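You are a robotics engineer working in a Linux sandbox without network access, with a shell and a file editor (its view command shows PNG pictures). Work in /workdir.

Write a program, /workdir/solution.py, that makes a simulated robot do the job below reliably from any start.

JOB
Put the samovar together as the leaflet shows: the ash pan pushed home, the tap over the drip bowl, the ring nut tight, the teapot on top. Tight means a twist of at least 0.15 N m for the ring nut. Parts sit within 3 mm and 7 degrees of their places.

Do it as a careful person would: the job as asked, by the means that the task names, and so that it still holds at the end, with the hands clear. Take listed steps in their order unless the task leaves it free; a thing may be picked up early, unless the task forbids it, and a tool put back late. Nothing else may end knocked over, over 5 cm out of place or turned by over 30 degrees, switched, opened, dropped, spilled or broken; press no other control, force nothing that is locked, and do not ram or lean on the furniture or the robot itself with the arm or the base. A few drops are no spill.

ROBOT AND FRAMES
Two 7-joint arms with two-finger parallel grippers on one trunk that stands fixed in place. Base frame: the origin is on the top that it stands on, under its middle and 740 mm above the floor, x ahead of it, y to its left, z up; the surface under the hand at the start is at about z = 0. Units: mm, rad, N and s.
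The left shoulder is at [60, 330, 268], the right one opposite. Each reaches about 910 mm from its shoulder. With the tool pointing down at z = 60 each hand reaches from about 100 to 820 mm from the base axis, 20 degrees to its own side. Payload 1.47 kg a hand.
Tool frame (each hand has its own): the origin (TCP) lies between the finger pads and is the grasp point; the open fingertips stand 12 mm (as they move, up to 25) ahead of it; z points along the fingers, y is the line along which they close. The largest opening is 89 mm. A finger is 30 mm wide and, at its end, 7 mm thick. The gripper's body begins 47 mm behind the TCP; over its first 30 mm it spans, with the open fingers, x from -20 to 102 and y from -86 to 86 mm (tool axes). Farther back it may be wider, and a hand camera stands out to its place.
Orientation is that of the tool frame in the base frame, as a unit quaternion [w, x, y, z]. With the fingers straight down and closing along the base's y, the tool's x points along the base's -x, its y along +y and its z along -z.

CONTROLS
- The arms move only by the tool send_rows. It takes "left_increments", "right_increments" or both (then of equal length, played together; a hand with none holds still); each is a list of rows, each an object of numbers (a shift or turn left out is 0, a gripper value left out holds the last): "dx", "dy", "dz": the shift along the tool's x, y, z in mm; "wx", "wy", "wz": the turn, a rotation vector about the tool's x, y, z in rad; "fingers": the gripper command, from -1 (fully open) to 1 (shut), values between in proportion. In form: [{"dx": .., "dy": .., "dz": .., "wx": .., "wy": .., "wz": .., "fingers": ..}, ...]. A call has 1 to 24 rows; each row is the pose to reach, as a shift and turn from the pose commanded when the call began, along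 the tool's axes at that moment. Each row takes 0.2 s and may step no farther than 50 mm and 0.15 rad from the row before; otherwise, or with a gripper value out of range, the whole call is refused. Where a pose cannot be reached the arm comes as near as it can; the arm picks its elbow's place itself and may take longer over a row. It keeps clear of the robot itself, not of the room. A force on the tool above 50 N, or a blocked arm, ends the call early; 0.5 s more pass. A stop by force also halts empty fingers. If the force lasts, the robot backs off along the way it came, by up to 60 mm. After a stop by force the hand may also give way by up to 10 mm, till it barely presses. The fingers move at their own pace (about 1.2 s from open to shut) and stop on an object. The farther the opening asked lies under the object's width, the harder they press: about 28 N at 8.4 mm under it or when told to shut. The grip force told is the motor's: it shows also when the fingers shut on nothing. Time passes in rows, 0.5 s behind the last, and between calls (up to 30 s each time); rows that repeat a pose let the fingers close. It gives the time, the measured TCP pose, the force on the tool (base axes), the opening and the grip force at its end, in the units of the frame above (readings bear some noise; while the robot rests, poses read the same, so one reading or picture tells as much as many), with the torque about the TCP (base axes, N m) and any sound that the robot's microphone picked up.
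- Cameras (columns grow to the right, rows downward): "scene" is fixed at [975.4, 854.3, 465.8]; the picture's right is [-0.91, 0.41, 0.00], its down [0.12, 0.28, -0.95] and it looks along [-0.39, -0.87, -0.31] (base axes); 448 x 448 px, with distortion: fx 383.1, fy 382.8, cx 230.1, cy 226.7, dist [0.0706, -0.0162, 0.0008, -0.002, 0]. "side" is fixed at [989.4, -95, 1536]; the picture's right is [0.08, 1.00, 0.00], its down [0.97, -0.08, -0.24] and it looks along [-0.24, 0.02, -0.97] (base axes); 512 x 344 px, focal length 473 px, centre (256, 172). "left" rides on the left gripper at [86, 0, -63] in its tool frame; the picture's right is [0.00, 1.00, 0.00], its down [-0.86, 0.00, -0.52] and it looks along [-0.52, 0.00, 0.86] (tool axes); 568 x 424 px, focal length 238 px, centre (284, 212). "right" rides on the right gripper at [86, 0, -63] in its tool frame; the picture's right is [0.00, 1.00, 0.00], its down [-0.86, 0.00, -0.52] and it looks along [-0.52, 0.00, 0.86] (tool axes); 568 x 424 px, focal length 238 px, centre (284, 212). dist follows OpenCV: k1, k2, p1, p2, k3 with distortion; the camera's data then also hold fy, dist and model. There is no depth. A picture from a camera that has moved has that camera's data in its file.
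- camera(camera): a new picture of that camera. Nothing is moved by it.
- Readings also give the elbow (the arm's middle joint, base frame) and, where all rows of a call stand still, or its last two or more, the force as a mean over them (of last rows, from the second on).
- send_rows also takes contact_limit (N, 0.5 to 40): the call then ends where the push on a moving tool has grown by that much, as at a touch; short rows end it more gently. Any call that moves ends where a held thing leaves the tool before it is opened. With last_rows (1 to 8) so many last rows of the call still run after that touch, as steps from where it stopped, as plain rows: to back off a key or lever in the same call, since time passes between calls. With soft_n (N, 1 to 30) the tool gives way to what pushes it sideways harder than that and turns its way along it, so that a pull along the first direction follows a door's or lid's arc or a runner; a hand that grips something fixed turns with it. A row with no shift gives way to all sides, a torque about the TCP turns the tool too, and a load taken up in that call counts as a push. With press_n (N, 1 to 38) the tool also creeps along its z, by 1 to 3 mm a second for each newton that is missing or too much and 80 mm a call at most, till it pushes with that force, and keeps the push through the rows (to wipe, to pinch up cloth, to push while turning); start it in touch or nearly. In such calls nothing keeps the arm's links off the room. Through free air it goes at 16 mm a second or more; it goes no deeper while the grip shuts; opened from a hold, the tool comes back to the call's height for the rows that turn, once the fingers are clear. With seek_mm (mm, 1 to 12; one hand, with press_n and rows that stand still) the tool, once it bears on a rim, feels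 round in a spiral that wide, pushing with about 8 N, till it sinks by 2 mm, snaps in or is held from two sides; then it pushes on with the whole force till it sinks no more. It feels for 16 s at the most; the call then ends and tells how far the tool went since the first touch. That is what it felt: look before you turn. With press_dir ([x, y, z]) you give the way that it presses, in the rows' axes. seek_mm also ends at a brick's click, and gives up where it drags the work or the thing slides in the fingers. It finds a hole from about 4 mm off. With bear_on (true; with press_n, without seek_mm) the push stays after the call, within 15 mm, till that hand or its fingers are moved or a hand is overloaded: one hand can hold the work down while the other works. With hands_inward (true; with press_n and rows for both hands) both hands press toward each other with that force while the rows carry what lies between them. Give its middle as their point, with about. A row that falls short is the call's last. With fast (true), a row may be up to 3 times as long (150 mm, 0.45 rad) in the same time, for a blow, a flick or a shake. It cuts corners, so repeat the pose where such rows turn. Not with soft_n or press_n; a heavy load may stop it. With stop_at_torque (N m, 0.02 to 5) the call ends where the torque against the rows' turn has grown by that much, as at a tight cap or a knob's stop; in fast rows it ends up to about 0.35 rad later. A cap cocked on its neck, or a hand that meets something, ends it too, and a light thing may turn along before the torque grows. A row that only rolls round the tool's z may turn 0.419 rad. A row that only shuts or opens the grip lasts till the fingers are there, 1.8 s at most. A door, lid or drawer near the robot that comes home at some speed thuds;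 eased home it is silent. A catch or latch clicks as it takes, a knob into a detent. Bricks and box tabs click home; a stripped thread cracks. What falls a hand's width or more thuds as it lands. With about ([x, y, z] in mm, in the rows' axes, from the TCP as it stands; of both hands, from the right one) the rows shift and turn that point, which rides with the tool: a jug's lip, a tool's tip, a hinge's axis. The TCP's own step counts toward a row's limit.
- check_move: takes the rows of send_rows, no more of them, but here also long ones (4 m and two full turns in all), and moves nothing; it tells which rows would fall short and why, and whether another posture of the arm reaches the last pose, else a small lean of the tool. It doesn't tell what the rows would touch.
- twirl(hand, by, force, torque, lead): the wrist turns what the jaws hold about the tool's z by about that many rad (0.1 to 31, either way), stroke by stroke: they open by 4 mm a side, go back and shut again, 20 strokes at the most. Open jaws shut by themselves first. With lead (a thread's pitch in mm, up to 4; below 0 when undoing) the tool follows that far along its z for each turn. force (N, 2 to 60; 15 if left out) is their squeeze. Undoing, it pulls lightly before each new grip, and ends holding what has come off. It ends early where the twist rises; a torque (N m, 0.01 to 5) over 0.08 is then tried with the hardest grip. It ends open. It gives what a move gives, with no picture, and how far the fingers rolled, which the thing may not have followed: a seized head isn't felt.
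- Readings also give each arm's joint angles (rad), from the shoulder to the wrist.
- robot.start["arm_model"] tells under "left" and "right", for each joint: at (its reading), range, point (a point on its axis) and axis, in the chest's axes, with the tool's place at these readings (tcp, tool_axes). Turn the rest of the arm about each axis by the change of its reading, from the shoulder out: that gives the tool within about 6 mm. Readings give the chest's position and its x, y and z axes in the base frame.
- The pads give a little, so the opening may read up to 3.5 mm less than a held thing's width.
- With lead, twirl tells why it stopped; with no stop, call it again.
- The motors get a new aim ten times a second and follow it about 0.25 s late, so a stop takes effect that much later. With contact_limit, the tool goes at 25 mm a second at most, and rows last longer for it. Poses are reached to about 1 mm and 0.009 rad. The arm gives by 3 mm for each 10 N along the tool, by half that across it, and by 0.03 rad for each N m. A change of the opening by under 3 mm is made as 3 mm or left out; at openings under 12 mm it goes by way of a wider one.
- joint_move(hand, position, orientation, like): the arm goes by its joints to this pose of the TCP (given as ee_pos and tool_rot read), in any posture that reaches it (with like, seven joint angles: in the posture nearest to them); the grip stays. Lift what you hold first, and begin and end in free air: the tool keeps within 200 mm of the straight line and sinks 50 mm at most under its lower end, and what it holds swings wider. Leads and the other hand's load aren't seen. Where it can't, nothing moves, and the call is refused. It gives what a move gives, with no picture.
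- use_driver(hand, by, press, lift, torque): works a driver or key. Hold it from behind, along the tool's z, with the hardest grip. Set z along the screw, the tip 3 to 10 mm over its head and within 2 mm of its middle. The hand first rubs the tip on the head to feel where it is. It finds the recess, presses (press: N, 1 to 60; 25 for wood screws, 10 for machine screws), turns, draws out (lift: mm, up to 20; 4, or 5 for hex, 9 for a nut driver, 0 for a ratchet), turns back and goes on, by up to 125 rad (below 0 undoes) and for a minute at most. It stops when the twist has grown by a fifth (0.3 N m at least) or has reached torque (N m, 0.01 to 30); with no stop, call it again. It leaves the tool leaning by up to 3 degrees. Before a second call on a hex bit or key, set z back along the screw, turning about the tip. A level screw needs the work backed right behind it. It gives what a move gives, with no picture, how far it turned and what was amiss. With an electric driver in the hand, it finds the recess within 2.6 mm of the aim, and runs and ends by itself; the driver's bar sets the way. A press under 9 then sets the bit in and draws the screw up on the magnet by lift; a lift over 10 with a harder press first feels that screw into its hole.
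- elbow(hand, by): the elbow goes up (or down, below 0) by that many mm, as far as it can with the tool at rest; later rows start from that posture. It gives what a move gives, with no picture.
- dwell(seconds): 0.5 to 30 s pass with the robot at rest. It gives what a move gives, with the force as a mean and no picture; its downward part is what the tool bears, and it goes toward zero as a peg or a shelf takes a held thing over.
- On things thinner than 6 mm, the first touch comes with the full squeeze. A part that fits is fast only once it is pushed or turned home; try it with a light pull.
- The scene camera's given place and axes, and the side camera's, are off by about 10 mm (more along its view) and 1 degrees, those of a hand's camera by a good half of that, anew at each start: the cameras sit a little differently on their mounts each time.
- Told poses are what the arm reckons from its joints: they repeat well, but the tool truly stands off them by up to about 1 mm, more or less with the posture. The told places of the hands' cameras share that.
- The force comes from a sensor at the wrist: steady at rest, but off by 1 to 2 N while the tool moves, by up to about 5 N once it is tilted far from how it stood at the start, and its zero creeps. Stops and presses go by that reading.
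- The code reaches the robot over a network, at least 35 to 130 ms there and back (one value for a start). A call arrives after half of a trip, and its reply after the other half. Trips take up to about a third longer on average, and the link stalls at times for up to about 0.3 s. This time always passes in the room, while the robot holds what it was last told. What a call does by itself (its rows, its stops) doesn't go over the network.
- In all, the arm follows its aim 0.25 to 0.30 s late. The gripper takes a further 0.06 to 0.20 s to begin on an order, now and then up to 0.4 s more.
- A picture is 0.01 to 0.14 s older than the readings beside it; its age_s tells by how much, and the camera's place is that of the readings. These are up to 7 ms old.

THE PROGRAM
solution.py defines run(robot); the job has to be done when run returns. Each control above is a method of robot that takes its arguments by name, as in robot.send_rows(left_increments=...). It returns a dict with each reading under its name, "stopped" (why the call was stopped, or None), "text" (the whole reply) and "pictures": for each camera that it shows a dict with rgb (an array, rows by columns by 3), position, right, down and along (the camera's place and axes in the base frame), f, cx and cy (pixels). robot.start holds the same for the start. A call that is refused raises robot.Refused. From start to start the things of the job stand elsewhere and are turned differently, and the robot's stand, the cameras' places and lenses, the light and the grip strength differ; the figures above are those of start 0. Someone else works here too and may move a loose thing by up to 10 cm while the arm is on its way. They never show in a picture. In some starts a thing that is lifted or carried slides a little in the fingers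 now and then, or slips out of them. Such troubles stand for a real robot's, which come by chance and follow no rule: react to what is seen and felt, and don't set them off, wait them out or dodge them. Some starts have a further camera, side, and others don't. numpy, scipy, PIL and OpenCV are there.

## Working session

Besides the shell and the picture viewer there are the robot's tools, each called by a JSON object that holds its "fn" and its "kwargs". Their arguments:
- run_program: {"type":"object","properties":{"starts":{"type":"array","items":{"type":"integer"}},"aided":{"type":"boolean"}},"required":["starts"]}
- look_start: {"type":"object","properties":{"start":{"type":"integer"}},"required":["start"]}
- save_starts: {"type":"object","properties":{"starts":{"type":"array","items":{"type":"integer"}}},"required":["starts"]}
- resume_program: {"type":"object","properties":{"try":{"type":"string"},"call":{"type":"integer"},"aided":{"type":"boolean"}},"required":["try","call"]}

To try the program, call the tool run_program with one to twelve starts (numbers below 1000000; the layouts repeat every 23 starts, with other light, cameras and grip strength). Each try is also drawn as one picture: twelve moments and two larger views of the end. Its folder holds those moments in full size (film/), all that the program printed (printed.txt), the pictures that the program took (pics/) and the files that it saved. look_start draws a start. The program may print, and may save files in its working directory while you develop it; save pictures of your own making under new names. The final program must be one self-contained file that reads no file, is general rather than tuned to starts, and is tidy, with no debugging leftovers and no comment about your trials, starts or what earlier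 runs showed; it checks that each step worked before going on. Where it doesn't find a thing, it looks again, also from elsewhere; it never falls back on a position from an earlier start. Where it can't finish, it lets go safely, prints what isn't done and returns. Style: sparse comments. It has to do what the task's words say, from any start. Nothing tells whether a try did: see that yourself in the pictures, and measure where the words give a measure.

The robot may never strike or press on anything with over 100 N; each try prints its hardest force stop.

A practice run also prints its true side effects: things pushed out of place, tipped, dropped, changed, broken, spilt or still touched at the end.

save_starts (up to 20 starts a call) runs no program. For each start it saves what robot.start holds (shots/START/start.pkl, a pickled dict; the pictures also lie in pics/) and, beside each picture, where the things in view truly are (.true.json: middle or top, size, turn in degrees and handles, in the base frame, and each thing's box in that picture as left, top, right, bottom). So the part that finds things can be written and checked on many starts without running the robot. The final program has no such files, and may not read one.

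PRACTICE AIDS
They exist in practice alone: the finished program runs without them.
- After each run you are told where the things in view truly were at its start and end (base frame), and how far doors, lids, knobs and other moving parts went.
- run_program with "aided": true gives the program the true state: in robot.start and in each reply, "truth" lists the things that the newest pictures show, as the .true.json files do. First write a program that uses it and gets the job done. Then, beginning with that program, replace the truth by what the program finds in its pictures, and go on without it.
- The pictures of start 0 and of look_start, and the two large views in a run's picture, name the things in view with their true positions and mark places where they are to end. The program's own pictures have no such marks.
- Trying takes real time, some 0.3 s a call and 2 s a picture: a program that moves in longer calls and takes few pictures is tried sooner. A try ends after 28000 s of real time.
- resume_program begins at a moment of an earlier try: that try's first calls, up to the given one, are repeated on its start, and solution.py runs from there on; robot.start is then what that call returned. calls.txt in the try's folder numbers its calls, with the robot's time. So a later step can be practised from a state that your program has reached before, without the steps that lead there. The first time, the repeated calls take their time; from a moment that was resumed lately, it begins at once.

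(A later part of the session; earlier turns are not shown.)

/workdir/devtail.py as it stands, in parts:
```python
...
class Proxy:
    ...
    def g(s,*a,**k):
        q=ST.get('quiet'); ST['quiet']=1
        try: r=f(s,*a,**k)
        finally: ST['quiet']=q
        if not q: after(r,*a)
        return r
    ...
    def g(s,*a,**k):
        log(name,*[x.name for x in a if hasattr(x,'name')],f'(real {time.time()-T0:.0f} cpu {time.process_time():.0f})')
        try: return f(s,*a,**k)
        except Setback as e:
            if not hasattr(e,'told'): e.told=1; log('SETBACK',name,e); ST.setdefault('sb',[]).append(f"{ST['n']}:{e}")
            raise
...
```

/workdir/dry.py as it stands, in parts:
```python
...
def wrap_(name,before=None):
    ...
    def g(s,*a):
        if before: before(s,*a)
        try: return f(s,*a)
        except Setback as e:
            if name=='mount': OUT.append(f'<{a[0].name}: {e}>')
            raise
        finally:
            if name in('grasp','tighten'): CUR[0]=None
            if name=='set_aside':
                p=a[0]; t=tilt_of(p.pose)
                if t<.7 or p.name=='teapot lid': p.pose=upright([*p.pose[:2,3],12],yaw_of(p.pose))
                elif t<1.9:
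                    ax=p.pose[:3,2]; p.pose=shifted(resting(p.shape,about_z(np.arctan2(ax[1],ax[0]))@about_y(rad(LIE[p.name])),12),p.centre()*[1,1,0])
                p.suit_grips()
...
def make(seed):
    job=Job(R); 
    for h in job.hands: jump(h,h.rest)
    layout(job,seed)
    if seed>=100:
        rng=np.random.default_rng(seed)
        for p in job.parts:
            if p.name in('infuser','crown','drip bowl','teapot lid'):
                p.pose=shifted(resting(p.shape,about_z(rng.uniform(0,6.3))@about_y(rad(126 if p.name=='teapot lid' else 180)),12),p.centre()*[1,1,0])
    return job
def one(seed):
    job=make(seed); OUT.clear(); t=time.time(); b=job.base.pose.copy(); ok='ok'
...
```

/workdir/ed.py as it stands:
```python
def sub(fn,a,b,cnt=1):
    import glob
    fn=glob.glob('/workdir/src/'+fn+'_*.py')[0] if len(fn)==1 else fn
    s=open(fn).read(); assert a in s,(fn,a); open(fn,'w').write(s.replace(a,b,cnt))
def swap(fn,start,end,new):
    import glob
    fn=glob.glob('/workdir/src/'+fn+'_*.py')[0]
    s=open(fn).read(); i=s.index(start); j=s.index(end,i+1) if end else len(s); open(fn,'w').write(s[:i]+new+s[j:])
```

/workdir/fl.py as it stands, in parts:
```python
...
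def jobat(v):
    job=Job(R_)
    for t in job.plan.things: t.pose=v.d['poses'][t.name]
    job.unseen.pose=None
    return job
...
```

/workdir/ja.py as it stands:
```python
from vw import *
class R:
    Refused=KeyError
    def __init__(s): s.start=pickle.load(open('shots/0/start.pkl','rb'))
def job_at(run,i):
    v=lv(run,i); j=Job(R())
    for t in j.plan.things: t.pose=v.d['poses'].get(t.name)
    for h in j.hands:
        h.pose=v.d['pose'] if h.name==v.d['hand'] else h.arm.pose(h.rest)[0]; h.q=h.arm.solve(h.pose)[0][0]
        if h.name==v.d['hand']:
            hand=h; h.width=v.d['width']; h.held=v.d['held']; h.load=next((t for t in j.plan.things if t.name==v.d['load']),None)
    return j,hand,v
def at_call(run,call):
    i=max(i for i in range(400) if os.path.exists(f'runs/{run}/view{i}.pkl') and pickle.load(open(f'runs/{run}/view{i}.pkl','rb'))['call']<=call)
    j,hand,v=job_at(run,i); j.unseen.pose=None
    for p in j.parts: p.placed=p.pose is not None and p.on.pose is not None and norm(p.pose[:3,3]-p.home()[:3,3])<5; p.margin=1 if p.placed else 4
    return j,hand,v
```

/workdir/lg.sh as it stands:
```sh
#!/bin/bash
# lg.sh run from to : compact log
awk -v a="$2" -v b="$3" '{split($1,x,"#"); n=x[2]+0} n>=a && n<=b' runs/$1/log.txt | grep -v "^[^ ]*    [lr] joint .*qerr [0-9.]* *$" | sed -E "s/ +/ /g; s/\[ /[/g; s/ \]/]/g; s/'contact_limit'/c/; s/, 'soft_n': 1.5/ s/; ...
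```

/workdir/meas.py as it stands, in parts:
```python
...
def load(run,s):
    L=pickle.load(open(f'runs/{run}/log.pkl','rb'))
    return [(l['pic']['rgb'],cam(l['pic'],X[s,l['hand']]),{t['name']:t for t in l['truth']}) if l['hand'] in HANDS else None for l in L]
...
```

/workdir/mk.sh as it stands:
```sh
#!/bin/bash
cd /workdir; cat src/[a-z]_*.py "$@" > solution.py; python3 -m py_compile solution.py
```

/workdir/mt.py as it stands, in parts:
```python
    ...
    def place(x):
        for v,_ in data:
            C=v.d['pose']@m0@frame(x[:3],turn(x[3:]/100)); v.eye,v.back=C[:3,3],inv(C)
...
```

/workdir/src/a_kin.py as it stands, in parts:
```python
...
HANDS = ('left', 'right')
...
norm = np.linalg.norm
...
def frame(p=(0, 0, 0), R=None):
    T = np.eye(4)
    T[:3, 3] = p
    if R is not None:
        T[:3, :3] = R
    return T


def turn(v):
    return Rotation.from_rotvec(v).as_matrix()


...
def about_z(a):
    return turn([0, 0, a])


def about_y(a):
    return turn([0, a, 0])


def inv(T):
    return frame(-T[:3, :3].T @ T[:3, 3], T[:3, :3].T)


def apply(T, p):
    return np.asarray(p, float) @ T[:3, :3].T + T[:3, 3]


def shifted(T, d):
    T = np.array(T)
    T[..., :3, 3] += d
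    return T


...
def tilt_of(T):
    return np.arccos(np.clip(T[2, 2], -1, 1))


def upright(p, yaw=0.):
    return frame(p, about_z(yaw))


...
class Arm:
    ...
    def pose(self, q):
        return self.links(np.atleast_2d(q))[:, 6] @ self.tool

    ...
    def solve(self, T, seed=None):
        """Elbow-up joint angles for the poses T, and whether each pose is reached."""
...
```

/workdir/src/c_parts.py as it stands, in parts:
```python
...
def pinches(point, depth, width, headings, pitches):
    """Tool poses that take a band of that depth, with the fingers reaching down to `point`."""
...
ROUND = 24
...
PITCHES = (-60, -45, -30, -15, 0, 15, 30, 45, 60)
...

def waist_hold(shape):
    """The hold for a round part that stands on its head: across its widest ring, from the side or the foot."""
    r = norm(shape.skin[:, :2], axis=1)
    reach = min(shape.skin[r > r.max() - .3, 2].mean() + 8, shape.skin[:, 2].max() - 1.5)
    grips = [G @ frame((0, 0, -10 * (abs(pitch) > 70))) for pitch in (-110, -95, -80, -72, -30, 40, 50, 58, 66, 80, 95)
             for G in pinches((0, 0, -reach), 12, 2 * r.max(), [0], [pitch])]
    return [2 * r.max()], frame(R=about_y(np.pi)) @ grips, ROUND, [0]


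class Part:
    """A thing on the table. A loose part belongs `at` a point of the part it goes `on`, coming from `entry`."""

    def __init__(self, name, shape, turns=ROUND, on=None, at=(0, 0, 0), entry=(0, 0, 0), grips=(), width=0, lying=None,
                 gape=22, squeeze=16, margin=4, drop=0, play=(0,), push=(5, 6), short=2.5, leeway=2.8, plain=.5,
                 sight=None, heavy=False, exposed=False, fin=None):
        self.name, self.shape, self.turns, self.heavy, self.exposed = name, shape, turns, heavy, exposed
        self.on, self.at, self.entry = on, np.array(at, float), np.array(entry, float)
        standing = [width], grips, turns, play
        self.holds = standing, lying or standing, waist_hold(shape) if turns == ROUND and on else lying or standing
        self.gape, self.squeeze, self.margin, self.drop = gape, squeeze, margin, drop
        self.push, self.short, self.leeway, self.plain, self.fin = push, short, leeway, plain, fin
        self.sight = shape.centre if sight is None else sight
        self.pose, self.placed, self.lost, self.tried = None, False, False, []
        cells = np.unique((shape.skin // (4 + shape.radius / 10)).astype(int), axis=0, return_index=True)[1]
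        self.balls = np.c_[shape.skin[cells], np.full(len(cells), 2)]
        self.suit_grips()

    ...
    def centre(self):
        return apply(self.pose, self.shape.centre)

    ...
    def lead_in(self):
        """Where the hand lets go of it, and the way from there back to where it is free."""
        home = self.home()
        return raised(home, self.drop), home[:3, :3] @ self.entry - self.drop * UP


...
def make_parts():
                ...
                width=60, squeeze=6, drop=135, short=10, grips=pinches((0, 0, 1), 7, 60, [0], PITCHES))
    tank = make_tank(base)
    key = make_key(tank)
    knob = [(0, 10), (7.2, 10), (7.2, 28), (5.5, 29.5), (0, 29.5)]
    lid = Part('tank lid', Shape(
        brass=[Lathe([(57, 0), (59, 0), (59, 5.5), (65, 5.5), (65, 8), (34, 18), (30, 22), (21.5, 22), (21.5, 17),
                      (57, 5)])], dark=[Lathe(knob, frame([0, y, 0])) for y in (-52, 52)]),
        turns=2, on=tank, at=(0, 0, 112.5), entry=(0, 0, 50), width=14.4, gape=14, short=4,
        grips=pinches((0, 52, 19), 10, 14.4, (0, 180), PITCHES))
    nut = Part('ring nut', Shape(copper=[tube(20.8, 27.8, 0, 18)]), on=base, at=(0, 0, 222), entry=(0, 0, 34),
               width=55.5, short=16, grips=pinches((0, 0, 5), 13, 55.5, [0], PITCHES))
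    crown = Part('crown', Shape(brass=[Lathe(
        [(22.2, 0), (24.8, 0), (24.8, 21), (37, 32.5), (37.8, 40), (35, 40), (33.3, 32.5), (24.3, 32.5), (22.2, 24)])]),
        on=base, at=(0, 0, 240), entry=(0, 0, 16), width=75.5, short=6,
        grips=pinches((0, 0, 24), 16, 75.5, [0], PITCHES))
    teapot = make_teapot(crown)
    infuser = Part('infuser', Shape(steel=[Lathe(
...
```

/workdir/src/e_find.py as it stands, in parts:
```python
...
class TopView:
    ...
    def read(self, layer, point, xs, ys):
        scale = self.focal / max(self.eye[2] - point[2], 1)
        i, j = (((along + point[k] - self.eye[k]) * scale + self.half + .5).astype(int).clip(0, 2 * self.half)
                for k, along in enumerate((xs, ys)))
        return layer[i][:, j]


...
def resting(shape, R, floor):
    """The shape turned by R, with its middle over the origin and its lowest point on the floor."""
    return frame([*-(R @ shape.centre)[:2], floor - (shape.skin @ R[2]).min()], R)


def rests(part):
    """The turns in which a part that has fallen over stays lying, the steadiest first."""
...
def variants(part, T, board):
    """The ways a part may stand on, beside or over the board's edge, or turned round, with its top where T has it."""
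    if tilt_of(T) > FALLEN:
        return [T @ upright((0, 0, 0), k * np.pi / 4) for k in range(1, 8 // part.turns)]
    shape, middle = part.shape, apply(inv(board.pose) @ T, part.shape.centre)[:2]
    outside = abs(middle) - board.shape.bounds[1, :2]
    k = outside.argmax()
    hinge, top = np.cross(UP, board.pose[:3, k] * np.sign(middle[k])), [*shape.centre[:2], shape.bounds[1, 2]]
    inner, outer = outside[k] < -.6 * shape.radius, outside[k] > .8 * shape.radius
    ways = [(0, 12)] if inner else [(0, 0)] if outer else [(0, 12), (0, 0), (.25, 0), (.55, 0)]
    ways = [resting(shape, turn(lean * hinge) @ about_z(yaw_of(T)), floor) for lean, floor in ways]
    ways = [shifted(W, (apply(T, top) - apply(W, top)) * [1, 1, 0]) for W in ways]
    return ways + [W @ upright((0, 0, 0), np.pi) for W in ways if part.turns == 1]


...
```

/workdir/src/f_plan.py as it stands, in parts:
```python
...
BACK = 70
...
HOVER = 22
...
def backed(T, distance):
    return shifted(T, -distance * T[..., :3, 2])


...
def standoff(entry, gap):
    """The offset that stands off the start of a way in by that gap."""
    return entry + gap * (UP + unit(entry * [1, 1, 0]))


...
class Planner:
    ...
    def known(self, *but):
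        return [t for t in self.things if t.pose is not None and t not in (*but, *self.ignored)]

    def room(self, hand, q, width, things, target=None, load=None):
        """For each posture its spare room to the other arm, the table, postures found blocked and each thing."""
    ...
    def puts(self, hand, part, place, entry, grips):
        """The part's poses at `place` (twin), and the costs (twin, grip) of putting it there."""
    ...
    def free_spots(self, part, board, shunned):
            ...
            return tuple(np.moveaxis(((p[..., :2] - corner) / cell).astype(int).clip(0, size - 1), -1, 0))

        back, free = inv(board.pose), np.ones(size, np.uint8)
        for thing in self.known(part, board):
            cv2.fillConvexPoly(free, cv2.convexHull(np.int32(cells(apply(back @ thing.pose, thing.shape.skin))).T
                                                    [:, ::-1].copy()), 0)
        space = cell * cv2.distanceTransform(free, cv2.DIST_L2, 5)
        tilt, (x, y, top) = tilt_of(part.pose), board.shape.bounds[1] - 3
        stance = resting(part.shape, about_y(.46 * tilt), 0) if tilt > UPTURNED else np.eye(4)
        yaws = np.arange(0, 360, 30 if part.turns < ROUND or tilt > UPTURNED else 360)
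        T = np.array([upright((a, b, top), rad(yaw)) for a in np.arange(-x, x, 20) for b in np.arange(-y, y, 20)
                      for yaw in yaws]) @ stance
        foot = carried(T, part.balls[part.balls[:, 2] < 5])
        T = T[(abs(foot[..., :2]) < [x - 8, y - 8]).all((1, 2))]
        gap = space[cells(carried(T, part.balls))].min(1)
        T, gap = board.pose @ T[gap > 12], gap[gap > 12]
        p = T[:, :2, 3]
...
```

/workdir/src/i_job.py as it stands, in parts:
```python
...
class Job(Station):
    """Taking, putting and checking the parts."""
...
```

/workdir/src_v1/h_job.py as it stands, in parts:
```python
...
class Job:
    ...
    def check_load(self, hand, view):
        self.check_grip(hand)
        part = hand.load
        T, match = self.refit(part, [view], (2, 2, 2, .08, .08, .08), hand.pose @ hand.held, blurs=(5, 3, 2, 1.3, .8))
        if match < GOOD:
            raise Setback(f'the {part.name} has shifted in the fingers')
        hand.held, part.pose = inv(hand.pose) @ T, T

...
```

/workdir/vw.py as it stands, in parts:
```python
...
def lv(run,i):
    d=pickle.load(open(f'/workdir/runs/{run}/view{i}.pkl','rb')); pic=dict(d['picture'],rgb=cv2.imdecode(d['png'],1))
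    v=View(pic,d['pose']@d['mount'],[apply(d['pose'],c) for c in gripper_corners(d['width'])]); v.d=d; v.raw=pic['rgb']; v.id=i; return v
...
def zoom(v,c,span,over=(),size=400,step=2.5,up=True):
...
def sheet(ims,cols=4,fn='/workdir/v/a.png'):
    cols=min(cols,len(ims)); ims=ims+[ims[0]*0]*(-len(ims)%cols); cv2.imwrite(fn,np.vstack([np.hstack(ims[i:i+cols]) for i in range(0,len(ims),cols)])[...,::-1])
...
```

```bash
cd /workdir; export OMP_NUM_THREADS=1 OPENBLAS_NUM_THREADS=1; cat ts.py; python3 - <<'E'
from ed import *
sub('e',"""        return [T @ upright((0, 0, 0), k * np.pi / 4) for k in range(1, 8 // part.turns)]
""","""        c, nods = apply(T, part.shape.centre), .2 * np.r_[np.eye(3), -np.eye(3)]
        return ([T @ upright((0, 0, 0), k * np.pi / 4) for k in range(1, 8 // part.turns)]
                + [frame(c, turn(nod)) @ frame(-c) @ T for nod in nods])
""")
E
python3 fl.py 022_start6021 tank 81 96; grep -n "SETBACK\|find \|found tank lid" runs/016_start4021/log.txt | head -30
```

```text
from ja import *
def errs(p,T):
    t=T.get(TN[p.name][0])
    if p.pose is None: return 'NONE'
    if not t: return '?'
    e=apply(p.pose,TN[p.name][1])-t['centre']; y=(np.degrees(yaw_of(p.pose))+90-t['yaw']+180/p.turns)%(360/p.turns)-180/p.turns
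    return f"{norm(e):.0f}"+(f"/t{np.degrees(tilt_of(p.pose))-t['tilt']:.0f}" if abs(np.degrees(tilt_of(p.pose))-t['tilt'])>4 else '')+(f"/y{y:.0f}" if p.turns<ROUND and abs(y)>4 else '')
if __name__=='__main__':
  for run in sys.argv[1:]:
    views,poses,T=survey(run); j=Station(R()); t0=time.time(); RT={}
    _r=j.rated
    def rated(part,*a,**k):
        f=_r(part,*a,**k); RT[part.name+('F' if k else '')]=f; return f
    j.rated=rated
    j.interpret(views,True); out=[]
    for p in [j.leaflet,j.base]+j.parts:
        r=[x[0] for x in RT.get(p.name,[])+RT.get(p.name+'F',[]) if x[1] is p.pose]; o=[x[0] for x in RT.get(p.name,[]) if x[1] is not p.pose]
        out.append(f"{p.name.split()[-1][:4] if p.name!='teapot lid' else 'cap'} {errs(p,T)}"+(f"({100*r[0]:.0f},{100*max(o+[0]):.0f})" if r else '')+('F' if p.name+'F' in RT else ''))
    print(run[9:],int(run[9:])%23,*out,round(time.time()-t0),'%dMB'%(__import__('resource').getrusage(0).ru_maxrss/1024),flush=True)
   False 0.19 [ 45.9 165.9  -1. ] tilt 0/65
   False 0.24 [ -71. -147.   -1.] tilt 0/65
   False 0.15 [76.5 86.4 -2.1] tilt 7/65
   False 0.26 [-55.7   4.1  -6.8] tilt 31/65
   False 0.17 [ 38.2 121.1   2.8] tilt 35/65
   True 0.53 [ 9.6 40.   5.5] tilt 66/65
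   True 0.66 [ 0.6 -1.3 -2.7] tilt 65/65
   True 0.24 [-50.2 -45.6 -10.2] tilt 57/65
   True 0.29 [ -88.9 -124.4  -10.8] tilt 5/65
   True 0.21 [  6.2 125.   -9.8] tilt 41/65
106s
022_start6021 tank [ 0.6 -1.3 -2.7]
29:47s#35    found tank lid [412.  241.2  10.1] yaw 92 tilt 11 err [ 2.9 -0.2 -0.1] tilt 10.9/10 yaw -0.4
318:447s#235 SETBACK insert the tap key slipped out
326:455s#242    find tap key [ 684.7 -110.4   25.6] tilt 102 err [-1.5 -0.   0.4] tilt 101.7/100 yaw 9.5
333:471s#247 SETBACK inspect the tap key is not where it was
343:487s#256    find tap key [ 684.7 -110.7   25.1] tilt 101 err [-1.6 -0.3  0.1] tilt 101.0/100 yaw 10.1
351:506s#262 SETBACK inspect the tap key is not where it was
361:522s#271    find tap key [ 684.4 -110.6   25.4] tilt 101 err [-1.9 -0.2  0.3] tilt 101.4/100 yaw 10.2
369:540s#277 SETBACK inspect the tap key is not where it was
379:556s#286    find tap key [ 684.3 -110.8   25.9] tilt 102 err [-1.7  0.5  0.5] tilt 102.0/100 yaw 9.6
387:573s#292 SETBACK inspect the tap key is not where it was
397:590s#301    find tap key [ 686.1 -110.9   22.8] tilt 98 err [-1.2  0.6 -0.7] tilt 97.8/100 yaw 14.0
405:608s#307 SETBACK inspect the tap key is not where it was
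414:622s#315    find tap key [ 685.5 -111.1   23.8] tilt 99 err [-1.2  0.4 -0.5] tilt 99.5/100 yaw 11.4
422:640s#321 SETBACK inspect the tap key is not where it was
431:655s#329    find tap key [ 684.5 -111.1   24.9] tilt 101 err [-1.7  0.4  0.1] tilt 100.8/100 yaw 10.6
439:675s#335 SETBACK fetch no grip for the tap key
514:777s#392 SETBACK feed the tank lid will not go in
523:786s#397 SETBACK set_down the tank lid slipped out
529:794s#403    find tank lid [ 459.7 -461.8   41. ] tilt 176 err [-1.4  0.5 -0.9] tilt 175.7/180 yaw 0.2
534:806s#407 SETBACK mount the tank lid is out of reach
540:810s#411 SETBACK mount the tank lid is out of reach
546:815s#415 SETBACK mount the tank lid is out of reach
552:820s#419 SETBACK mount the tank lid is out of reach
558:823s#423 SETBACK mount the tank lid is out of reach
564:827s#427 SETBACK mount the tank lid is out of reach
570:831s#431 SETBACK mount the tank lid is out of reach
```

```bash
cd /workdir; export OMP_NUM_THREADS=1 OPENBLAS_NUM_THREADS=1; python3 - <<'E'
from ed import *
swap('c','def waist_hold(','class Part:','''def from_foot(point, depth, width, pitches):
    """The hold for a part that stands on its head, with the fingers reaching down to `point`."""
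    grips = [G @ frame((0, 0, -10 * (abs(pitch) > 70))) for pitch in pitches
             for G in pinches(np.multiply(point, [-1, 1, -1]), depth, width, [0], [pitch])]
    return [width], frame(R=about_y(np.pi)) @ grips, ROUND, [0]


def by_waist(shape):
    r = norm(shape.skin[:, :2], axis=1)
    reach = min(shape.skin[r > r.max() - .3, 2].mean() + 8, shape.skin[:, 2].max() - 1.5)
    return from_foot((0, 0, reach), 12, 2 * r.max(), (-110, -95, -80, -72, -30, 40, 50, 58, 66, 80, 95))


''')
sub('c',"""width=0, lying=None,
                 gape=22, squeeze=16, margin=4, drop=0, play=(0,), push=(5, 6), short=2.5, leeway=2.8, plain=.5,
                 sight=None, heavy=False, exposed=False, fin=None):""","""width=0, lying=None,
                 upturned=None, gape=22, squeeze=16, margin=4, drop=0, play=(0,), push=(5, 6), short=2.5, leeway=2.8,
                 plain=.5, sight=None, heavy=False, exposed=False, fin=None):""")
sub('c',"""        self.holds = standing, lying or standing, waist_hold(shape) if turns == ROUND and on else lying or standing
""","""        self.holds = standing, lying or standing, upturned or (by_waist(shape) if turns == ROUND else lying or standing)
""")
sub('c',"""        grips=pinches((0, 52, 19), 10, 14.4, (0, 180), PITCHES))""","""        grips=pinches((0, 52, 19), 10, 14.4, (0, 180), PITCHES),
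        upturned=from_foot((0, 41.5, 25), 8, 46, (-50, -40, -30, -22, 30, 40, 50)))""")
sub('f',".46 * tilt",".44 * tilt")
s=open('dry.py').read()
s=s.replace("in('infuser','crown','drip bowl','teapot lid'):","in(('infuser','crown','drip bowl','teapot lid') if seed<200 else ('tank lid',)):")
s=s.replace("or p.name=='teapot lid':","or 'lid' in p.name:")
s=s.replace("    return job\ndef one","""        if seed>=200:
            p=job.tank; R_=rests(p)[1+seed%6]; p.pose=shifted(resting(p.shape,about_z(rng.uniform(0,6.3))@R_,12),p.centre()*[1,1,0]); print('tank tilt',round(np.degrees(tilt_of(p.pose))))
    return job
def one""")
open('dry.py','w').write(s)
E
(timeout 570 python3 dry.py "range(200,203)" > o1.txt 2>&1 &) ; timeout 570 python3 dry.py "range(203,206)" > o2.txt 2>&1; sleep 25; cat o1.txt o2.txt
```

```text
<string>:11: RuntimeWarning: invalid value encountered in sqrt
<string>:48: RuntimeWarning: Mean of empty slice.
numpy/_core/_methods.py:136: RuntimeWarning: invalid value encountered in divide
  ret = um.true_divide(
tank tilt 70
200 ok [501. -75.] 0 M:lid 66
tank tilt 70
201 ok [430. 195.] -25 M:teapot M:lid 119
tank tilt 70
202 ok [ 501. -125.] 0 M:lid 72
<string>:11: RuntimeWarning: invalid value encountered in sqrt
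<string>:48: RuntimeWarning: Mean of empty slice.
numpy/_core/_methods.py:136: RuntimeWarning: invalid value encountered in divide
  ret = um.true_divide(
tank tilt 70
203 ok [551. -25.] 0 M:teapot M:tank M:lid 124
tank tilt 54
204 ok [551. -75.] 0 M:lid 64
tank tilt 54
205 ok [551. 175.] 0 M:lid 67
```

```bash
cd /workdir; export OMP_NUM_THREADS=1 OPENBLAS_NUM_THREADS=1; python3 - <<'E'
from ed import *
sub('c',"""        standing = [width], grips, turns, play
        self.holds = standing, lying or standing, upturned or (by_waist(shape) if turns == ROUND else lying or standing)
""","""        standing = [width], grips, turns, play
        lying = lying or standing
        self.holds = standing, lying, upturned or (by_waist(shape) if on and turns == ROUND else lying)
""")
E
cat > devres.py <<'E'


# ---- development only: go on from a logged view
def _resume(job):
    run,last,lost,stop=RESUME
    for i in range(last+1):
        d=pickle.load(open(f'/workdir/runs/{run}/view{i}.pkl','rb'))
        job.hands[HANDS.index(d['hand'])].mount=d['mount']
    for t in job.plan.things: t.pose=d['poses'][t.name]
    job.unseen.pose=None
    for p in job.parts:
        if p.name==lost: p.lost=True; break
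        p.placed=True
    names=[p.name for p in job.parts]
    del job.parts[names.index(stop)+1:]
_survey=Job.survey
def survey(s):
    if s.board.pose is None: _resume(s)
    else: _survey(s)
Job.survey=survey
_mount=Job.mount
def mount(s,p):
    if not(p.placed and p.name not in ST.setdefault('touched',set()) and not ST['touched'].intersection([RESUME[2]])) and not ST.get('over'):
        ST['touched'].add(p.name); _mount(s,p); ST['over']=p.name==RESUME[3]
Job.mount=mount
E
grep -n "#23[0-9] \|#22[89] " runs/022_start6021/log.txt | cut -c1-120 | tail -8; sed -n 228,238p runs/022_start6021/calls.txt | cut -c1-150
(cat devres.py; echo "RESUME=('022_start6021',75,'samovar tank','samovar tank')") > dr.py; sed -i 's/    del job.parts\[names.index(stop)+1:\]//' dr.py devres.py; ./mk.sh devtail.py dr.py
```

```text
296:482s#234 SETBACK insert the samovar tank slipped out
297:482s#234 mount samovar tank (real 2073 cpu 190)
298:482s#234 locate samovar tank (real 2073 cpu 190)
299:482s#234 search samovar tank (real 2073 cpu 190)
300:485s#235    r joint   at [ 463.9 -168.1  555.4] F [-0.3 -0.3 -0.3] w 19.9 0.1  qerr 0.07  
301:488s#236    r joint   at [388.8 -73.3 372.6] F [-0.1 -0.4  0. ] w 19.9 0.0  qerr 0.02  
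302:489s#237    r joint   at [459.4 -17.7 302. ] F [-0.2 -0.4  0. ] w 19.9 0.0  qerr 0.02  
303:491s#239    r joint   at [394.1 -17.  326.7] F [ 0.  -0.2  0.3] w 19.9 0.0  qerr 0.07  
228 466.4 s camera
229 474.1 s joint_move
230 477.0 s joint_move
231 478.4 s send_rows
232 480.1 s send_rows
233 481.6 s send_rows
234 484.7 s joint_move
235 487.5 s joint_move
236 488.7 s joint_move
237 488.8 s camera
238 491.0 s joint_move
```

{"fn": "resume_program", "kwargs": {"try": "022_start6021", "call": 233, "aided": true}}

```text
start 6021: the program ran to its end; ended at 1305 s after 340 calls; force stops 0; side effects: sv pot lid on the floor; picture: runs/023_start6021/film.png
truly, at the start (base frame, mm): samovar base middle [697.0, -205.0, 140.0], turned -1.0 degrees; ash pan middle [595.0, 37.0, 29.0], turned 90.0 degrees; drip bowl middle [731.0, 254.0, 28.0], turned -129.0 degrees; sealing ring middle [421.0, -117.0, 16.0], turned 11.0 degrees; samovar tank middle [513.0, -340.0, 71.0], turned 90.0 degrees; tap key middle [640.0, -374.0, 38.0], turned 94.0 degrees; tank lid middle [490.0, 230.0, 27.0], turned 90.0 degrees; samovar crown middle [525.0, -551.0, 32.0], turned 133.0 degrees; small teapot middle [489.0, 20.0, 45.0], turned 93.0 degrees; tea infuser middle [676.0, -10.0, 35.0], turned -92.0 degrees; teapot lid middle [707.0, 164.0, 34.0], turned 9.0 degrees; ring nut middle [741.0, -370.0, 21.0], turned 38.0 degrees; samovar leaflet middle [263.0, -353.0, 133.0], turned 90.0 degrees; turkish delight box middle [286.0, 160.0, 11.0], turned -174.0 degrees; dried mint box middle [280.0, 260.0, 9.0], turned 175.0 degrees; samovar board middle [580.0, -125.0, 14.0], turned 90.0 degrees
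truly, at the end (base frame, mm): samovar base middle [580.0, -145.0, 140.0], turned -56.0 degrees; ash pan middle [627.0, -137.0, 37.0], turned -56.0 degrees; drip bowl middle [529.0, -179.0, 36.0], turned -90.0 degrees; sealing ring middle [616.0, -121.0, 96.0], turned 30.0 degrees; samovar tank middle [586.0, 233.0, 97.0], turned -60.0 degrees; tap key middle [637.0, -373.0, 38.0], turned 94.0 degrees; tank lid middle [480.0, 231.0, 27.0], turned 91.0 degrees; samovar crown middle [522.0, -550.0, 32.0], turned 133.0 degrees; small teapot middle [452.0, 39.0, 45.0], turned 62.0 degrees; tea infuser middle [676.0, -9.0, 35.0], turned -92.0 degrees; teapot lid middle [1688.0, -599.0, -725.0], turned 75.0 degrees; ring nut middle [738.0, -369.0, 21.0], turned 38.0 degrees
Stopped: the samovar tank was not found. Not done: samovar tank, tap key, tank lid, ring nut, crown, teapot, infuser, teapot lid.
```

```bash
cd /workdir; ./lg.sh 023_start6021 0 100 210 | grep -v " fit \|found" | head -120
```

```text
0s#0 mount tank 
0s#0 locate tank 
0s#0 search tank 
489s#6 find tank NONE
489s#6 measure tank 
524s#10 sight m=0.54 [0.4 -0.2 -0.] yaw -0.0 err [1. -0. -0.] tilt 0.0/0 yaw -0.5
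524s#10 SETBACK measure the tank is not in its place
524s#10 survey 
531s#11 l [0 0 0] at [309.8 459.9 518.] F [-0.3 -0.4 -0.3] w 88.8 0.1 
533s#12 r [0 0 0] at [562.7 -193.3 355.1] F [0. -0.3 -0.1] w 88.8 0.0 
578s#44 take tank 
610s#45 inspect tank left 
617s#50 settle tank [21, 22] m=0.47 [557. -6.4 12.] err [0.3 -0.2 0.] tilt 0.0/0 yaw -0.4
627s#53 l [0 0 0] at [476.6 -22.4 178.3] F [-0.2 0.2 -0.4] w 25.5 0.0 
627s#54 settle tank [21, 22, 23] m=0.51 [557. -5.8 12.] err [0.3 0.4 0.] tilt 0.0/0 yaw -0.4
627s#54 grasp tank left 
630s#55 l [-0.4 -0.9 34.6] {c: 8} at [488. -1.3 153.7] F [-0.4 0.4 -0.3] w 25.5 0.0 
633s#56 l [0.5 0. 35.8] {c: 6} at [500.5 21.3 128.2] F [-0.4 0.4 -0.2] w 25.5 0.1 
635s#57 l [0 0 0] at [500.2 21.4 127.2] F [-0.4 0.2 -0.4] w 7.6 23.7 
637s#58 l [10.6 -0. -10.6] at [500.8 21.1 145.1] F [-0.2 -0.1 -6.] w 7.6 23.8 
639s#59 l [31.8 -0.1 -31.8] at [500.5 21.2 188.6] F [-0.3 0.3 -6.5] w 7.6 24.1 
639s#60 held tank 24 [560.6 -5.7 74.9] err [0.7 1.4 -0.9] tilt 3.0/3 yaw 0.1 
639s#60 insert left 
639s#60 SETBACK insert the tank cannot be put with this grip
639s#60 mount tank 
639s#60 put_away left 
639s#60 set_down left 
647s#61 l joint at [534.1 75.4 217.2] F [-0.6 0.1 -0.5] w 0.0 19.1 qerr 0.01 stopped (left hand): the held thing left the tool; the commanded pose is now the measured one 
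648s#62 l [0 0 0] at [534. 75.7 217.] F [-0.4 0.5 -0.3] w 19.9 0.0 heard: thud, thud, thud
650s#63 l [-0. 0.1 -25.] at [524.9 61. 234.4] F [-0.5 0.4 -0.8] w 19.9 0.0 
651s#64 l [-0.1 0.3 -45.] at [509.3 32.5 266.9] F [-0.5 0.7 -0.5] w 19.9 0.1 
651s#64 SETBACK set_down the tank slipped out
651s#64 locate tank 
651s#64 search tank 
659s#72 find tank NONE
659s#72 measure tank 
699s#77 sight m=0.67 [0.2 0.9 0.] yaw -0.1 err [1.2 0.9 0.] tilt 0.0/0 yaw -0.6
699s#77 SETBACK measure the tank is not in its place
699s#77 survey 
705s#78 l [0 0 0] at [597.2 31. 284.8] F [-0.4 -0.2 -0.1] w 88.8 0.1 
708s#80 r [0 0 0] at [310.3 -459.7 517.7] F [0.1 -0.3 0.1] w 88.8 0.0 
```

View /workdir/runs/023_start6021/film.png

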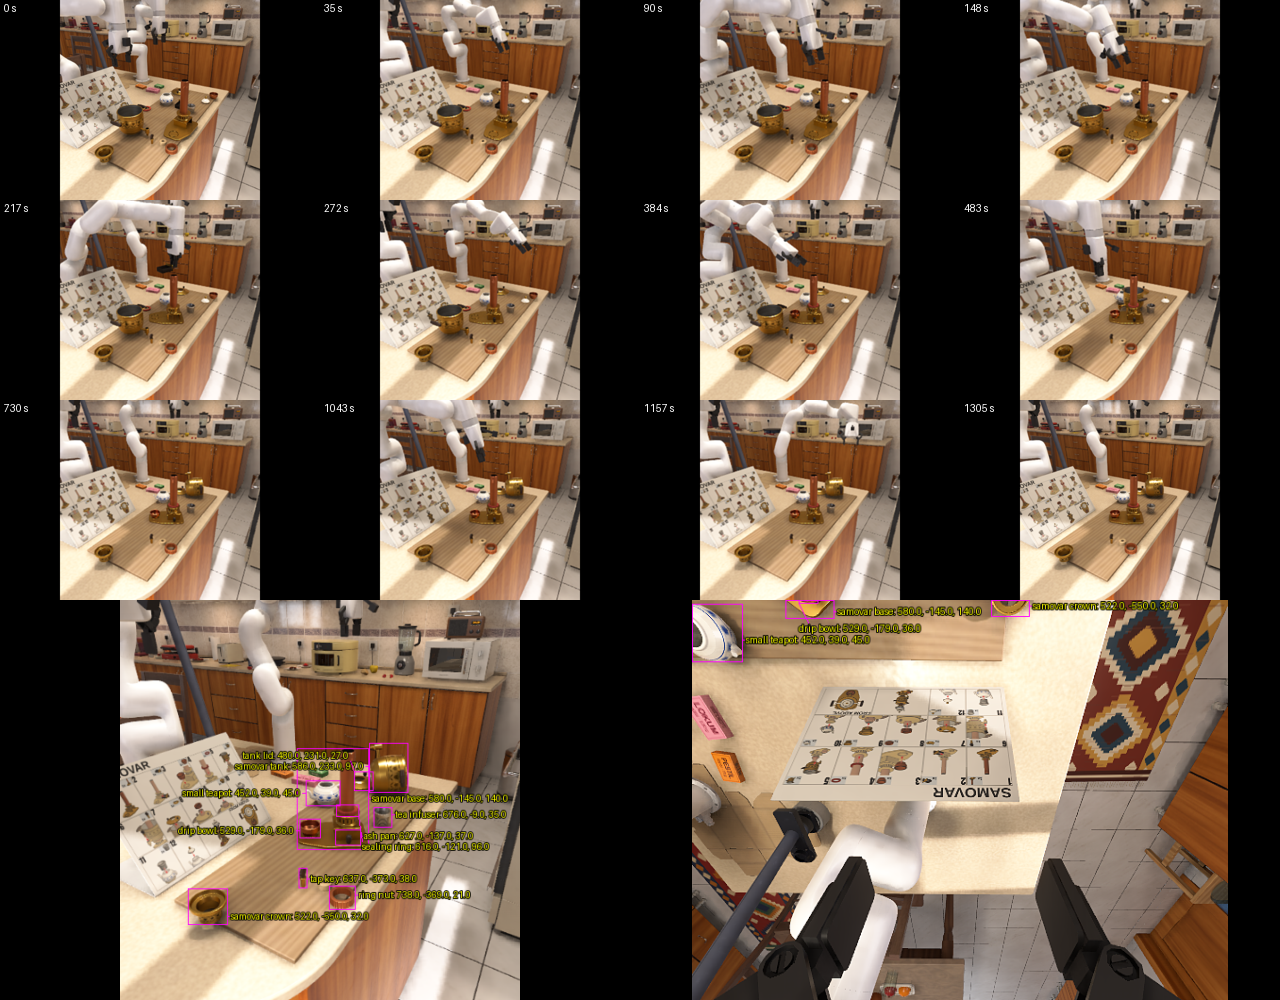

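```bash
cd /workdir; export OMP_NUM_THREADS=1 OPENBLAS_NUM_THREADS=1; cat > t.py <<'E'
exec(open('fl.py').read().split("if __name__")[0])
for run,i,j in (('022_start6021',70,69),('023_start6021',24,23)):
    v=lv(run,i); job=jobat(v); tank=job.tank
    for p in job.parts[:3]: p.placed=True
    h=job.hands[HANDS.index(v.d['hand'])]
    for x in job.hands: x.q,x.pose=x.rest,x.arm.pose(x.rest)[0]
    held0=v.d['held']; h.pose=v.d['pose']; h.load=tank; h.held=held0; h.hold=h.width=8
    job.check_load(h,v); place,entry=tank.lead_in()
    for held in held0,h.held:
        T=(place@inv(held))[None]
        print(run,job.plan.puts(h,tank,place,entry,inv(held)[None])[1], T[0,:3,3],T[0,:3,2])
        q,ok=h.arm.solve(T)
        things=job.plan.known(tank)
        legs = [(backed(T, d), tank.width + 10, things) for d in (0, 20, 45, BACK)]
        legs += [(shifted(T, t * entry), tank.width, things) for t in np.arange(1, 0, -25 / (norm(entry) + 1))[::-1]]+[(shifted(T, standoff(entry, HOVER)), tank.width, things)]
        np.set_printoptions(precision=2)
        for L,w,th in legs:
            q2,ok=h.arm.solve(L,q); g=job.plan.room(h,q2,w,th)[0]; print('   ',ok,q2[0],'%.1f'%g.min(),(['other','table']+[t.name for t in th])[g.argmin()]); q=q2
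E
python3 t.py; sed -n '/^class Arm/,$p' src/a_kin.py
```

```text
022_start6021 [[1.]] [ 561.1 -150.6  217. ] [ 0.4 -0.6 -0.7]
    [ True] [ 0.66  0.25 -0.02  1.9  -0.85  1.21  2.03] 3.9 samovar base
    [ True] [ 0.69  0.23 -0.02  1.88 -0.83  1.25  2.02] 17.6 samovar base
    [ True] [ 0.73  0.22 -0.02  1.84 -0.8   1.31  2.01] 25.1 samovar base
    [ True] [ 0.76  0.22 -0.02  1.8  -0.78  1.37  1.99] 32.6 samovar base
    [ True] [ 0.66  0.22 -0.02  1.88 -0.83  1.24  1.99] 5.4 samovar base
    [ True] [ 0.66  0.2  -0.02  1.85 -0.82  1.28  1.95] 21.1 samovar base
    [ True] [ 0.66  0.18 -0.02  1.81 -0.81  1.33  1.91] 27.8 samovar base
    [ True] [ 0.67  0.16 -0.01  1.76 -0.8   1.38  1.87] 34.7 samovar base
    [ True] [ 0.67  0.15 -0.01  1.71 -0.79  1.42  1.83] 35.0 other
    [ True] [ 0.68  0.15 -0.01  1.65 -0.78  1.47  1.78] 35.0 other
    [ True] [ 0.68  0.15 -0.01  1.59 -0.78  1.52  1.74] 35.0 other
    [ True] [ 0.69  0.15 -0.01  1.53 -0.78  1.56  1.7 ] 35.0 other
022_start6021 [[inf]] [ 563.76 -152.54  218.66] [ 0.35 -0.58 -0.73]
    [ True] [ 0.64  0.25 -0.02  1.88 -0.8   1.21  1.94] -0.2 samovar base
    [ True] [ 0.67  0.24 -0.02  1.85 -0.78  1.26  1.93] 13.1 samovar base
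    [ True] [ 0.7   0.23 -0.02  1.82 -0.76  1.32  1.92] 22.1 samovar base
    [ True] [ 0.74  0.22 -0.02  1.77 -0.75  1.38  1.91] 28.1 samovar base
    [ True] [ 0.64  0.23 -0.02  1.86 -0.79  1.24  1.91] 1.9 samovar base
    [ True] [ 0.64  0.21 -0.02  1.82 -0.78  1.29  1.87] 19.3 samovar base
    [ True] [ 0.65  0.19 -0.02  1.78 -0.77  1.34  1.83] 27.2 samovar base
    [ True] [ 0.65  0.17 -0.01  1.73 -0.76  1.38  1.79] 35.0 other
    [ True] [ 0.65  0.17 -0.01  1.68 -0.75  1.43  1.75] 35.0 other
    [ True] [ 0.66  0.16 -0.01  1.62 -0.74  1.48  1.71] 35.0 other
    [ True] [ 0.66  0.17 -0.01  1.55 -0.74  1.54  1.67] 35.0 other
    [ True] [ 0.67  0.17 -0.01  1.48 -0.74  1.58  1.63] 35.0 other
023_start6021 [[1.11]] [577.74 -73.2  215.19] [ 0.58  0.4  -0.71]
    [ True] [ 0.94  0.61 -0.06  1.41 -0.82  1.2   1.81] 3.2 samovar base
    [ True] [ 0.96  0.59 -0.05  1.39 -0.81  1.24  1.81] 16.8 samovar base
    [ True] [ 0.99  0.58 -0.05  1.36 -0.8   1.29  1.8 ] 24.8 samovar base
    [ True] [ 1.02  0.57 -0.05  1.33 -0.78  1.34  1.79] 32.1 samovar base
    [ True] [ 0.94  0.59 -0.05  1.38 -0.81  1.23  1.78] 4.2 samovar base
    [ True] [ 0.94  0.57 -0.05  1.34 -0.8   1.27  1.74] 19.3 samovar base
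    [ True] [ 0.94  0.56 -0.05  1.3  -0.79  1.31  1.7 ] 27.0 samovar base
    [ True] [ 0.95  0.56 -0.05  1.24 -0.78  1.36  1.66] 33.8 samovar base
    [ True] [ 0.95  0.56 -0.05  1.17 -0.77  1.41  1.62] 35.0 other
    [ True] [ 0.95  0.57 -0.05  1.09 -0.76  1.46  1.57] 35.0 other
    [ True] [ 0.96  0.59 -0.05  1.   -0.75  1.52  1.52] 35.0 other
    [ True] [ 0.96  0.62 -0.06  0.89 -0.75  1.58  1.47] 35.0 other
023_start6021 [[inf]] [579.8  -73.72 216.38] [ 0.55  0.41 -0.73]
    [ True] [ 0.93  0.64 -0.06  1.34 -0.78  1.24  1.75] -0.3 samovar base
    [ True] [ 0.96  0.62 -0.05  1.32 -0.77  1.28  1.75] 13.1 samovar base
    [ True] [ 0.99  0.61 -0.05  1.29 -0.75  1.34  1.74] 21.9 samovar base
    [ True] [ 1.02  0.61 -0.05  1.24 -0.74  1.39  1.72] 27.9 samovar base
    [ True] [ 0.93  0.62 -0.05  1.32 -0.77  1.27  1.73] 0.7 samovar base
    [ True] [ 0.93  0.61 -0.05  1.27 -0.76  1.32  1.69] 17.3 samovar base
    [ True] [ 0.94  0.6  -0.05  1.22 -0.75  1.36  1.65] 25.8 samovar base
    [ True] [ 0.94  0.6  -0.05  1.16 -0.74  1.41  1.6 ] 33.6 samovar base
    [ True] [ 0.94  0.6  -0.05  1.08 -0.73  1.47  1.56] 35.0 other
    [ True] [ 0.95  0.62 -0.05  0.99 -0.73  1.52  1.51] 35.0 other
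    [ True] [ 0.95  0.65 -0.06  0.87 -0.72  1.59  1.46] 35.0 other
    [ True] [ 0.95  0.71 -0.06  0.73 -0.72  1.66  1.4 ] 35.0 other
class Arm:
    """Batched kinematics of one arm."""

    def __init__(self, model, chest):
        self.limits = np.array(model['range'])
        self.origin = np.array(model['at'])
        self.axis = unit(np.array(model['axis']) @ chest[:3, :3].T)
        self.point = apply(chest, model['point'])
        u, _, v = np.linalg.svd(np.array(model['tool_axes']).T)
        self.tool = chest @ frame(model['tcp'], u @ v)
        self.cross = np.array([np.cross(np.eye(3), a) for a in self.axis])
        self.shoulder = self.point[0]
        self.sense = np.sign(self.axis[0, 2])
        straight = self.links(np.zeros((1, 7)))[0]
        self.carrier = [link for link, *_ in ARM_BALLS]
        self.radii = np.array([r for *_, r in ARM_BALLS])
        self.spots = np.array([[*apply(inv(straight[link]), self.shoulder + (x, 0, z)), 1]
                               for link, x, z, _ in ARM_BALLS])

    def links(self, q):
        d = q - self.origin
        M = np.zeros(d.shape + (4, 4))
        M[..., :3, :3] = (np.eye(3) + np.sin(d)[..., None, None] * self.cross
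                          + (1 - np.cos(d))[..., None, None] * (self.cross @ self.cross))
        M[..., :3, 3] = self.point - np.einsum('njab,jb->nja', M[..., :3, :3], self.point)
        M[..., 3, 3] = 1
        for j in range(1, 7):
            M[:, j] = M[:, j - 1] @ M[:, j]
        return M

    def pose(self, q):
        return self.links(np.atleast_2d(q))[:, 6] @ self.tool

    def balls(self, q):
        return np.einsum('nkab,kb->nka', self.links(np.atleast_2d(q))[:, self.carrier, :3], self.spots)

    def solve(self, T, seed=None):
        """Elbow-up joint angles for the poses T, and whether each pose is reached."""
        T = np.asarray(T).reshape(-1, 4, 4)
        if seed is None:
            w = T[:, :3, 3] - 247 * T[:, :3, 2] - self.shoulder
            q = np.tile([0., 0.2, 0., 1.6, 0., 1.2, 0.], (len(T), 1))
            q[:, 0] = self.sense * np.arctan2(w[:, 1], w[:, 0])
            D = self.pose(q)[:, :3, :3].transpose(0, 2, 1) @ T[:, :3, :3]
            q[:, 6] = self.sense * np.arctan2(D[:, 1, 0] - D[:, 0, 1], D[:, 0, 0] + D[:, 1, 1])
        else:
            q = np.array(np.broadcast_to(seed, (len(T), 7)), float)
        ease = np.diag([0, 0, 2., 0, .25, 0, 0])
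        for _ in range(22):
            M = self.links(q)
            now = M[:, 6] @ self.tool
            a = np.einsum('njab,jb->nja', M[..., :3, :3], self.axis)
            p = np.einsum('njab,jb->nja', M[..., :3, :3], self.point) + M[..., :3, 3]
            J = np.concatenate([np.cross(a, now[:, None, :3, 3] - p), 200 * a], 2)
            e = np.c_[T[:, :3, 3] - now[:, :3, 3], 200 * turn_of(T[:, :3, :3] @ now[:, :3, :3].transpose(0, 2, 1))]
            miss = norm(e, axis=1)
            H = J @ J.transpose(0, 2, 1) + ease + (.2 + 15 * miss)[:, None, None] * np.eye(7)
            step = np.linalg.solve(H, J @ e[..., None] - (q @ ease)[..., None])[..., 0]
            q += step / np.maximum(1, abs(step).max(1, keepdims=True) / .5)
            q[:, :6] = np.clip(q[:, :6], self.limits[:6, 0] + .05, self.limits[:6, 1] - .05)
            q[:, 3] = np.maximum(q[:, 3], .5)
        q[:, 6] = wrap(q[:, 6])
        return q, (miss < 1) & (abs(q[:, 6]) < self.limits[6, 1] - .08)
```

```bash
cd /workdir; export OMP_NUM_THREADS=1 OPENBLAS_NUM_THREADS=1; cat > t2.py <<'E'
exec(open('vw.py').read())
run='023_start6021'
ims=[]
for i in [0,1,2]+list(range(25,46)):
    v=lv(run,i); t=(v.d['truth'] or {}).get('samovar tank')
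    print(v.id,v.d['call'],v.d['hand'],v.eye,t and (t['centre'],t['tilt']))
    if t and (i<28 or i in(32,33,37)): ims.append(zoom(v,t['centre'],330,size=330))
sheet(ims[:12],4)
E
python3 t2.py; grep -n "real" runs/023_start6021/log.txt | cut -c1-90 | head -24
```

```text
0 2 right [ 566.  -203.8  398.6] ([545.0, -26.0, 71.0], 0)
1 4 right [ 372.7 -396.1  396.6] ([545.0, -26.0, 71.0], 0)
2 6 right [ 694.3 -439.7  349.3] ([545.0, -26.0, 71.0], 0)
25 67 left [651.9 141.5 391.8] ([586.0, 233.0, 97.0], 84)
26 69 left [459.  -48.5 389.8] ([586.0, 233.0, 97.0], 84)
27 72 left [472.5 223.6 346.3] ([586.0, 233.0, 97.0], 84)
28 74 left [ 490.4 -138.6  433.2] ([586.0, 233.0, 97.0], 84)
29 77 left [592.2  41.1 394.8] ([586.0, 233.0, 97.0], 84)
30 95 left [401.4 455.5 581.6] ([586.0, 233.0, 97.0], 84)
31 95 left [334.6 294.8 571.7] ([586.0, 233.0, 97.0], 84)
32 95 left [435.7 135.3 472.6] ([586.0, 233.0, 97.0], 84)
33 95 left [433.7 423.  503.8] ([586.0, 233.0, 97.0], 84)
34 95 left [596.6 484.2 422.9] ([586.0, 233.0, 97.0], 84)
35 95 left [704.9 315.1 402.2] ([586.0, 233.0, 97.0], 84)
36 95 left [705.5  86.2 401.4] ([586.0, 233.0, 97.0], 84)
37 95 left [545.8 254.3 422.7] ([586.0, 233.0, 97.0], 84)
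38 111 right [ 407.4 -462.   586. ] ([586.0, 233.0, 97.0], 84)
39 111 right [ 339.9 -301.1  577.7] ([586.0, 233.0, 97.0], 84)
40 111 right [ 433.5 -127.9  479.7] ([586.0, 233.0, 97.0], 84)
41 111 right [ 436.  -416.2  510.8] ([586.0, 233.0, 97.0], 84)
42 111 right [ 605.3 -484.4  429.2] ([586.0, 233.0, 97.0], 84)
43 111 right [ 708.7 -322.4  408.4] ([586.0, 233.0, 97.0], 84)
44 111 right [708.9 -91.5 408.6] ([586.0, 233.0, 97.0], 84)
45 111 right [ 547.1 -262.5  429.7] ([586.0, 233.0, 97.0], 84)
1:0s#0 mount samovar tank (real 976 cpu 1)
2:0s#0 locate samovar tank (real 976 cpu 1)
3:0s#0 search samovar tank (real 976 cpu 1)
8:489s#6 measure samovar tank (real 1027 cpu 38)
34:524s#10 survey (real 1072 cpu 44)
64:578s#44 take samovar tank (real 1206 cpu 97)
66:610s#45 inspect samovar tank left (real 1245 cpu 98)
76:627s#54 grasp samovar tank left (real 1276 cpu 101)
83:639s#60 insert left (real 1303 cpu 105)
85:639s#60 mount samovar tank (real 1303 cpu 105)
86:639s#60 put_away left (real 1303 cpu 105)
87:639s#60 set_down left (real 1304 cpu 105)
93:651s#64 locate samovar tank (real 1331 cpu 107)
94:651s#64 search samovar tank (real 1331 cpu 107)
101:659s#72 measure samovar tank (real 1393 cpu 154)
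128:699s#77 survey (real 1449 cpu 158)
159:748s#111 mount samovar tank (real 1723 cpu 339)
160:748s#111 locate samovar tank (real 1723 cpu 339)
161:748s#111 search samovar tank (real 1723 cpu 339)
162:748s#111 measure samovar tank (real 1723 cpu 339)
188:784s#115 survey (real 1773 cpu 343)
219:834s#149 mount samovar tank (real 2066 cpu 556)
220:834s#149 locate samovar tank (real 2066 cpu 556)
221:834s#149 search samovar tank (real 2066 cpu 556)
```

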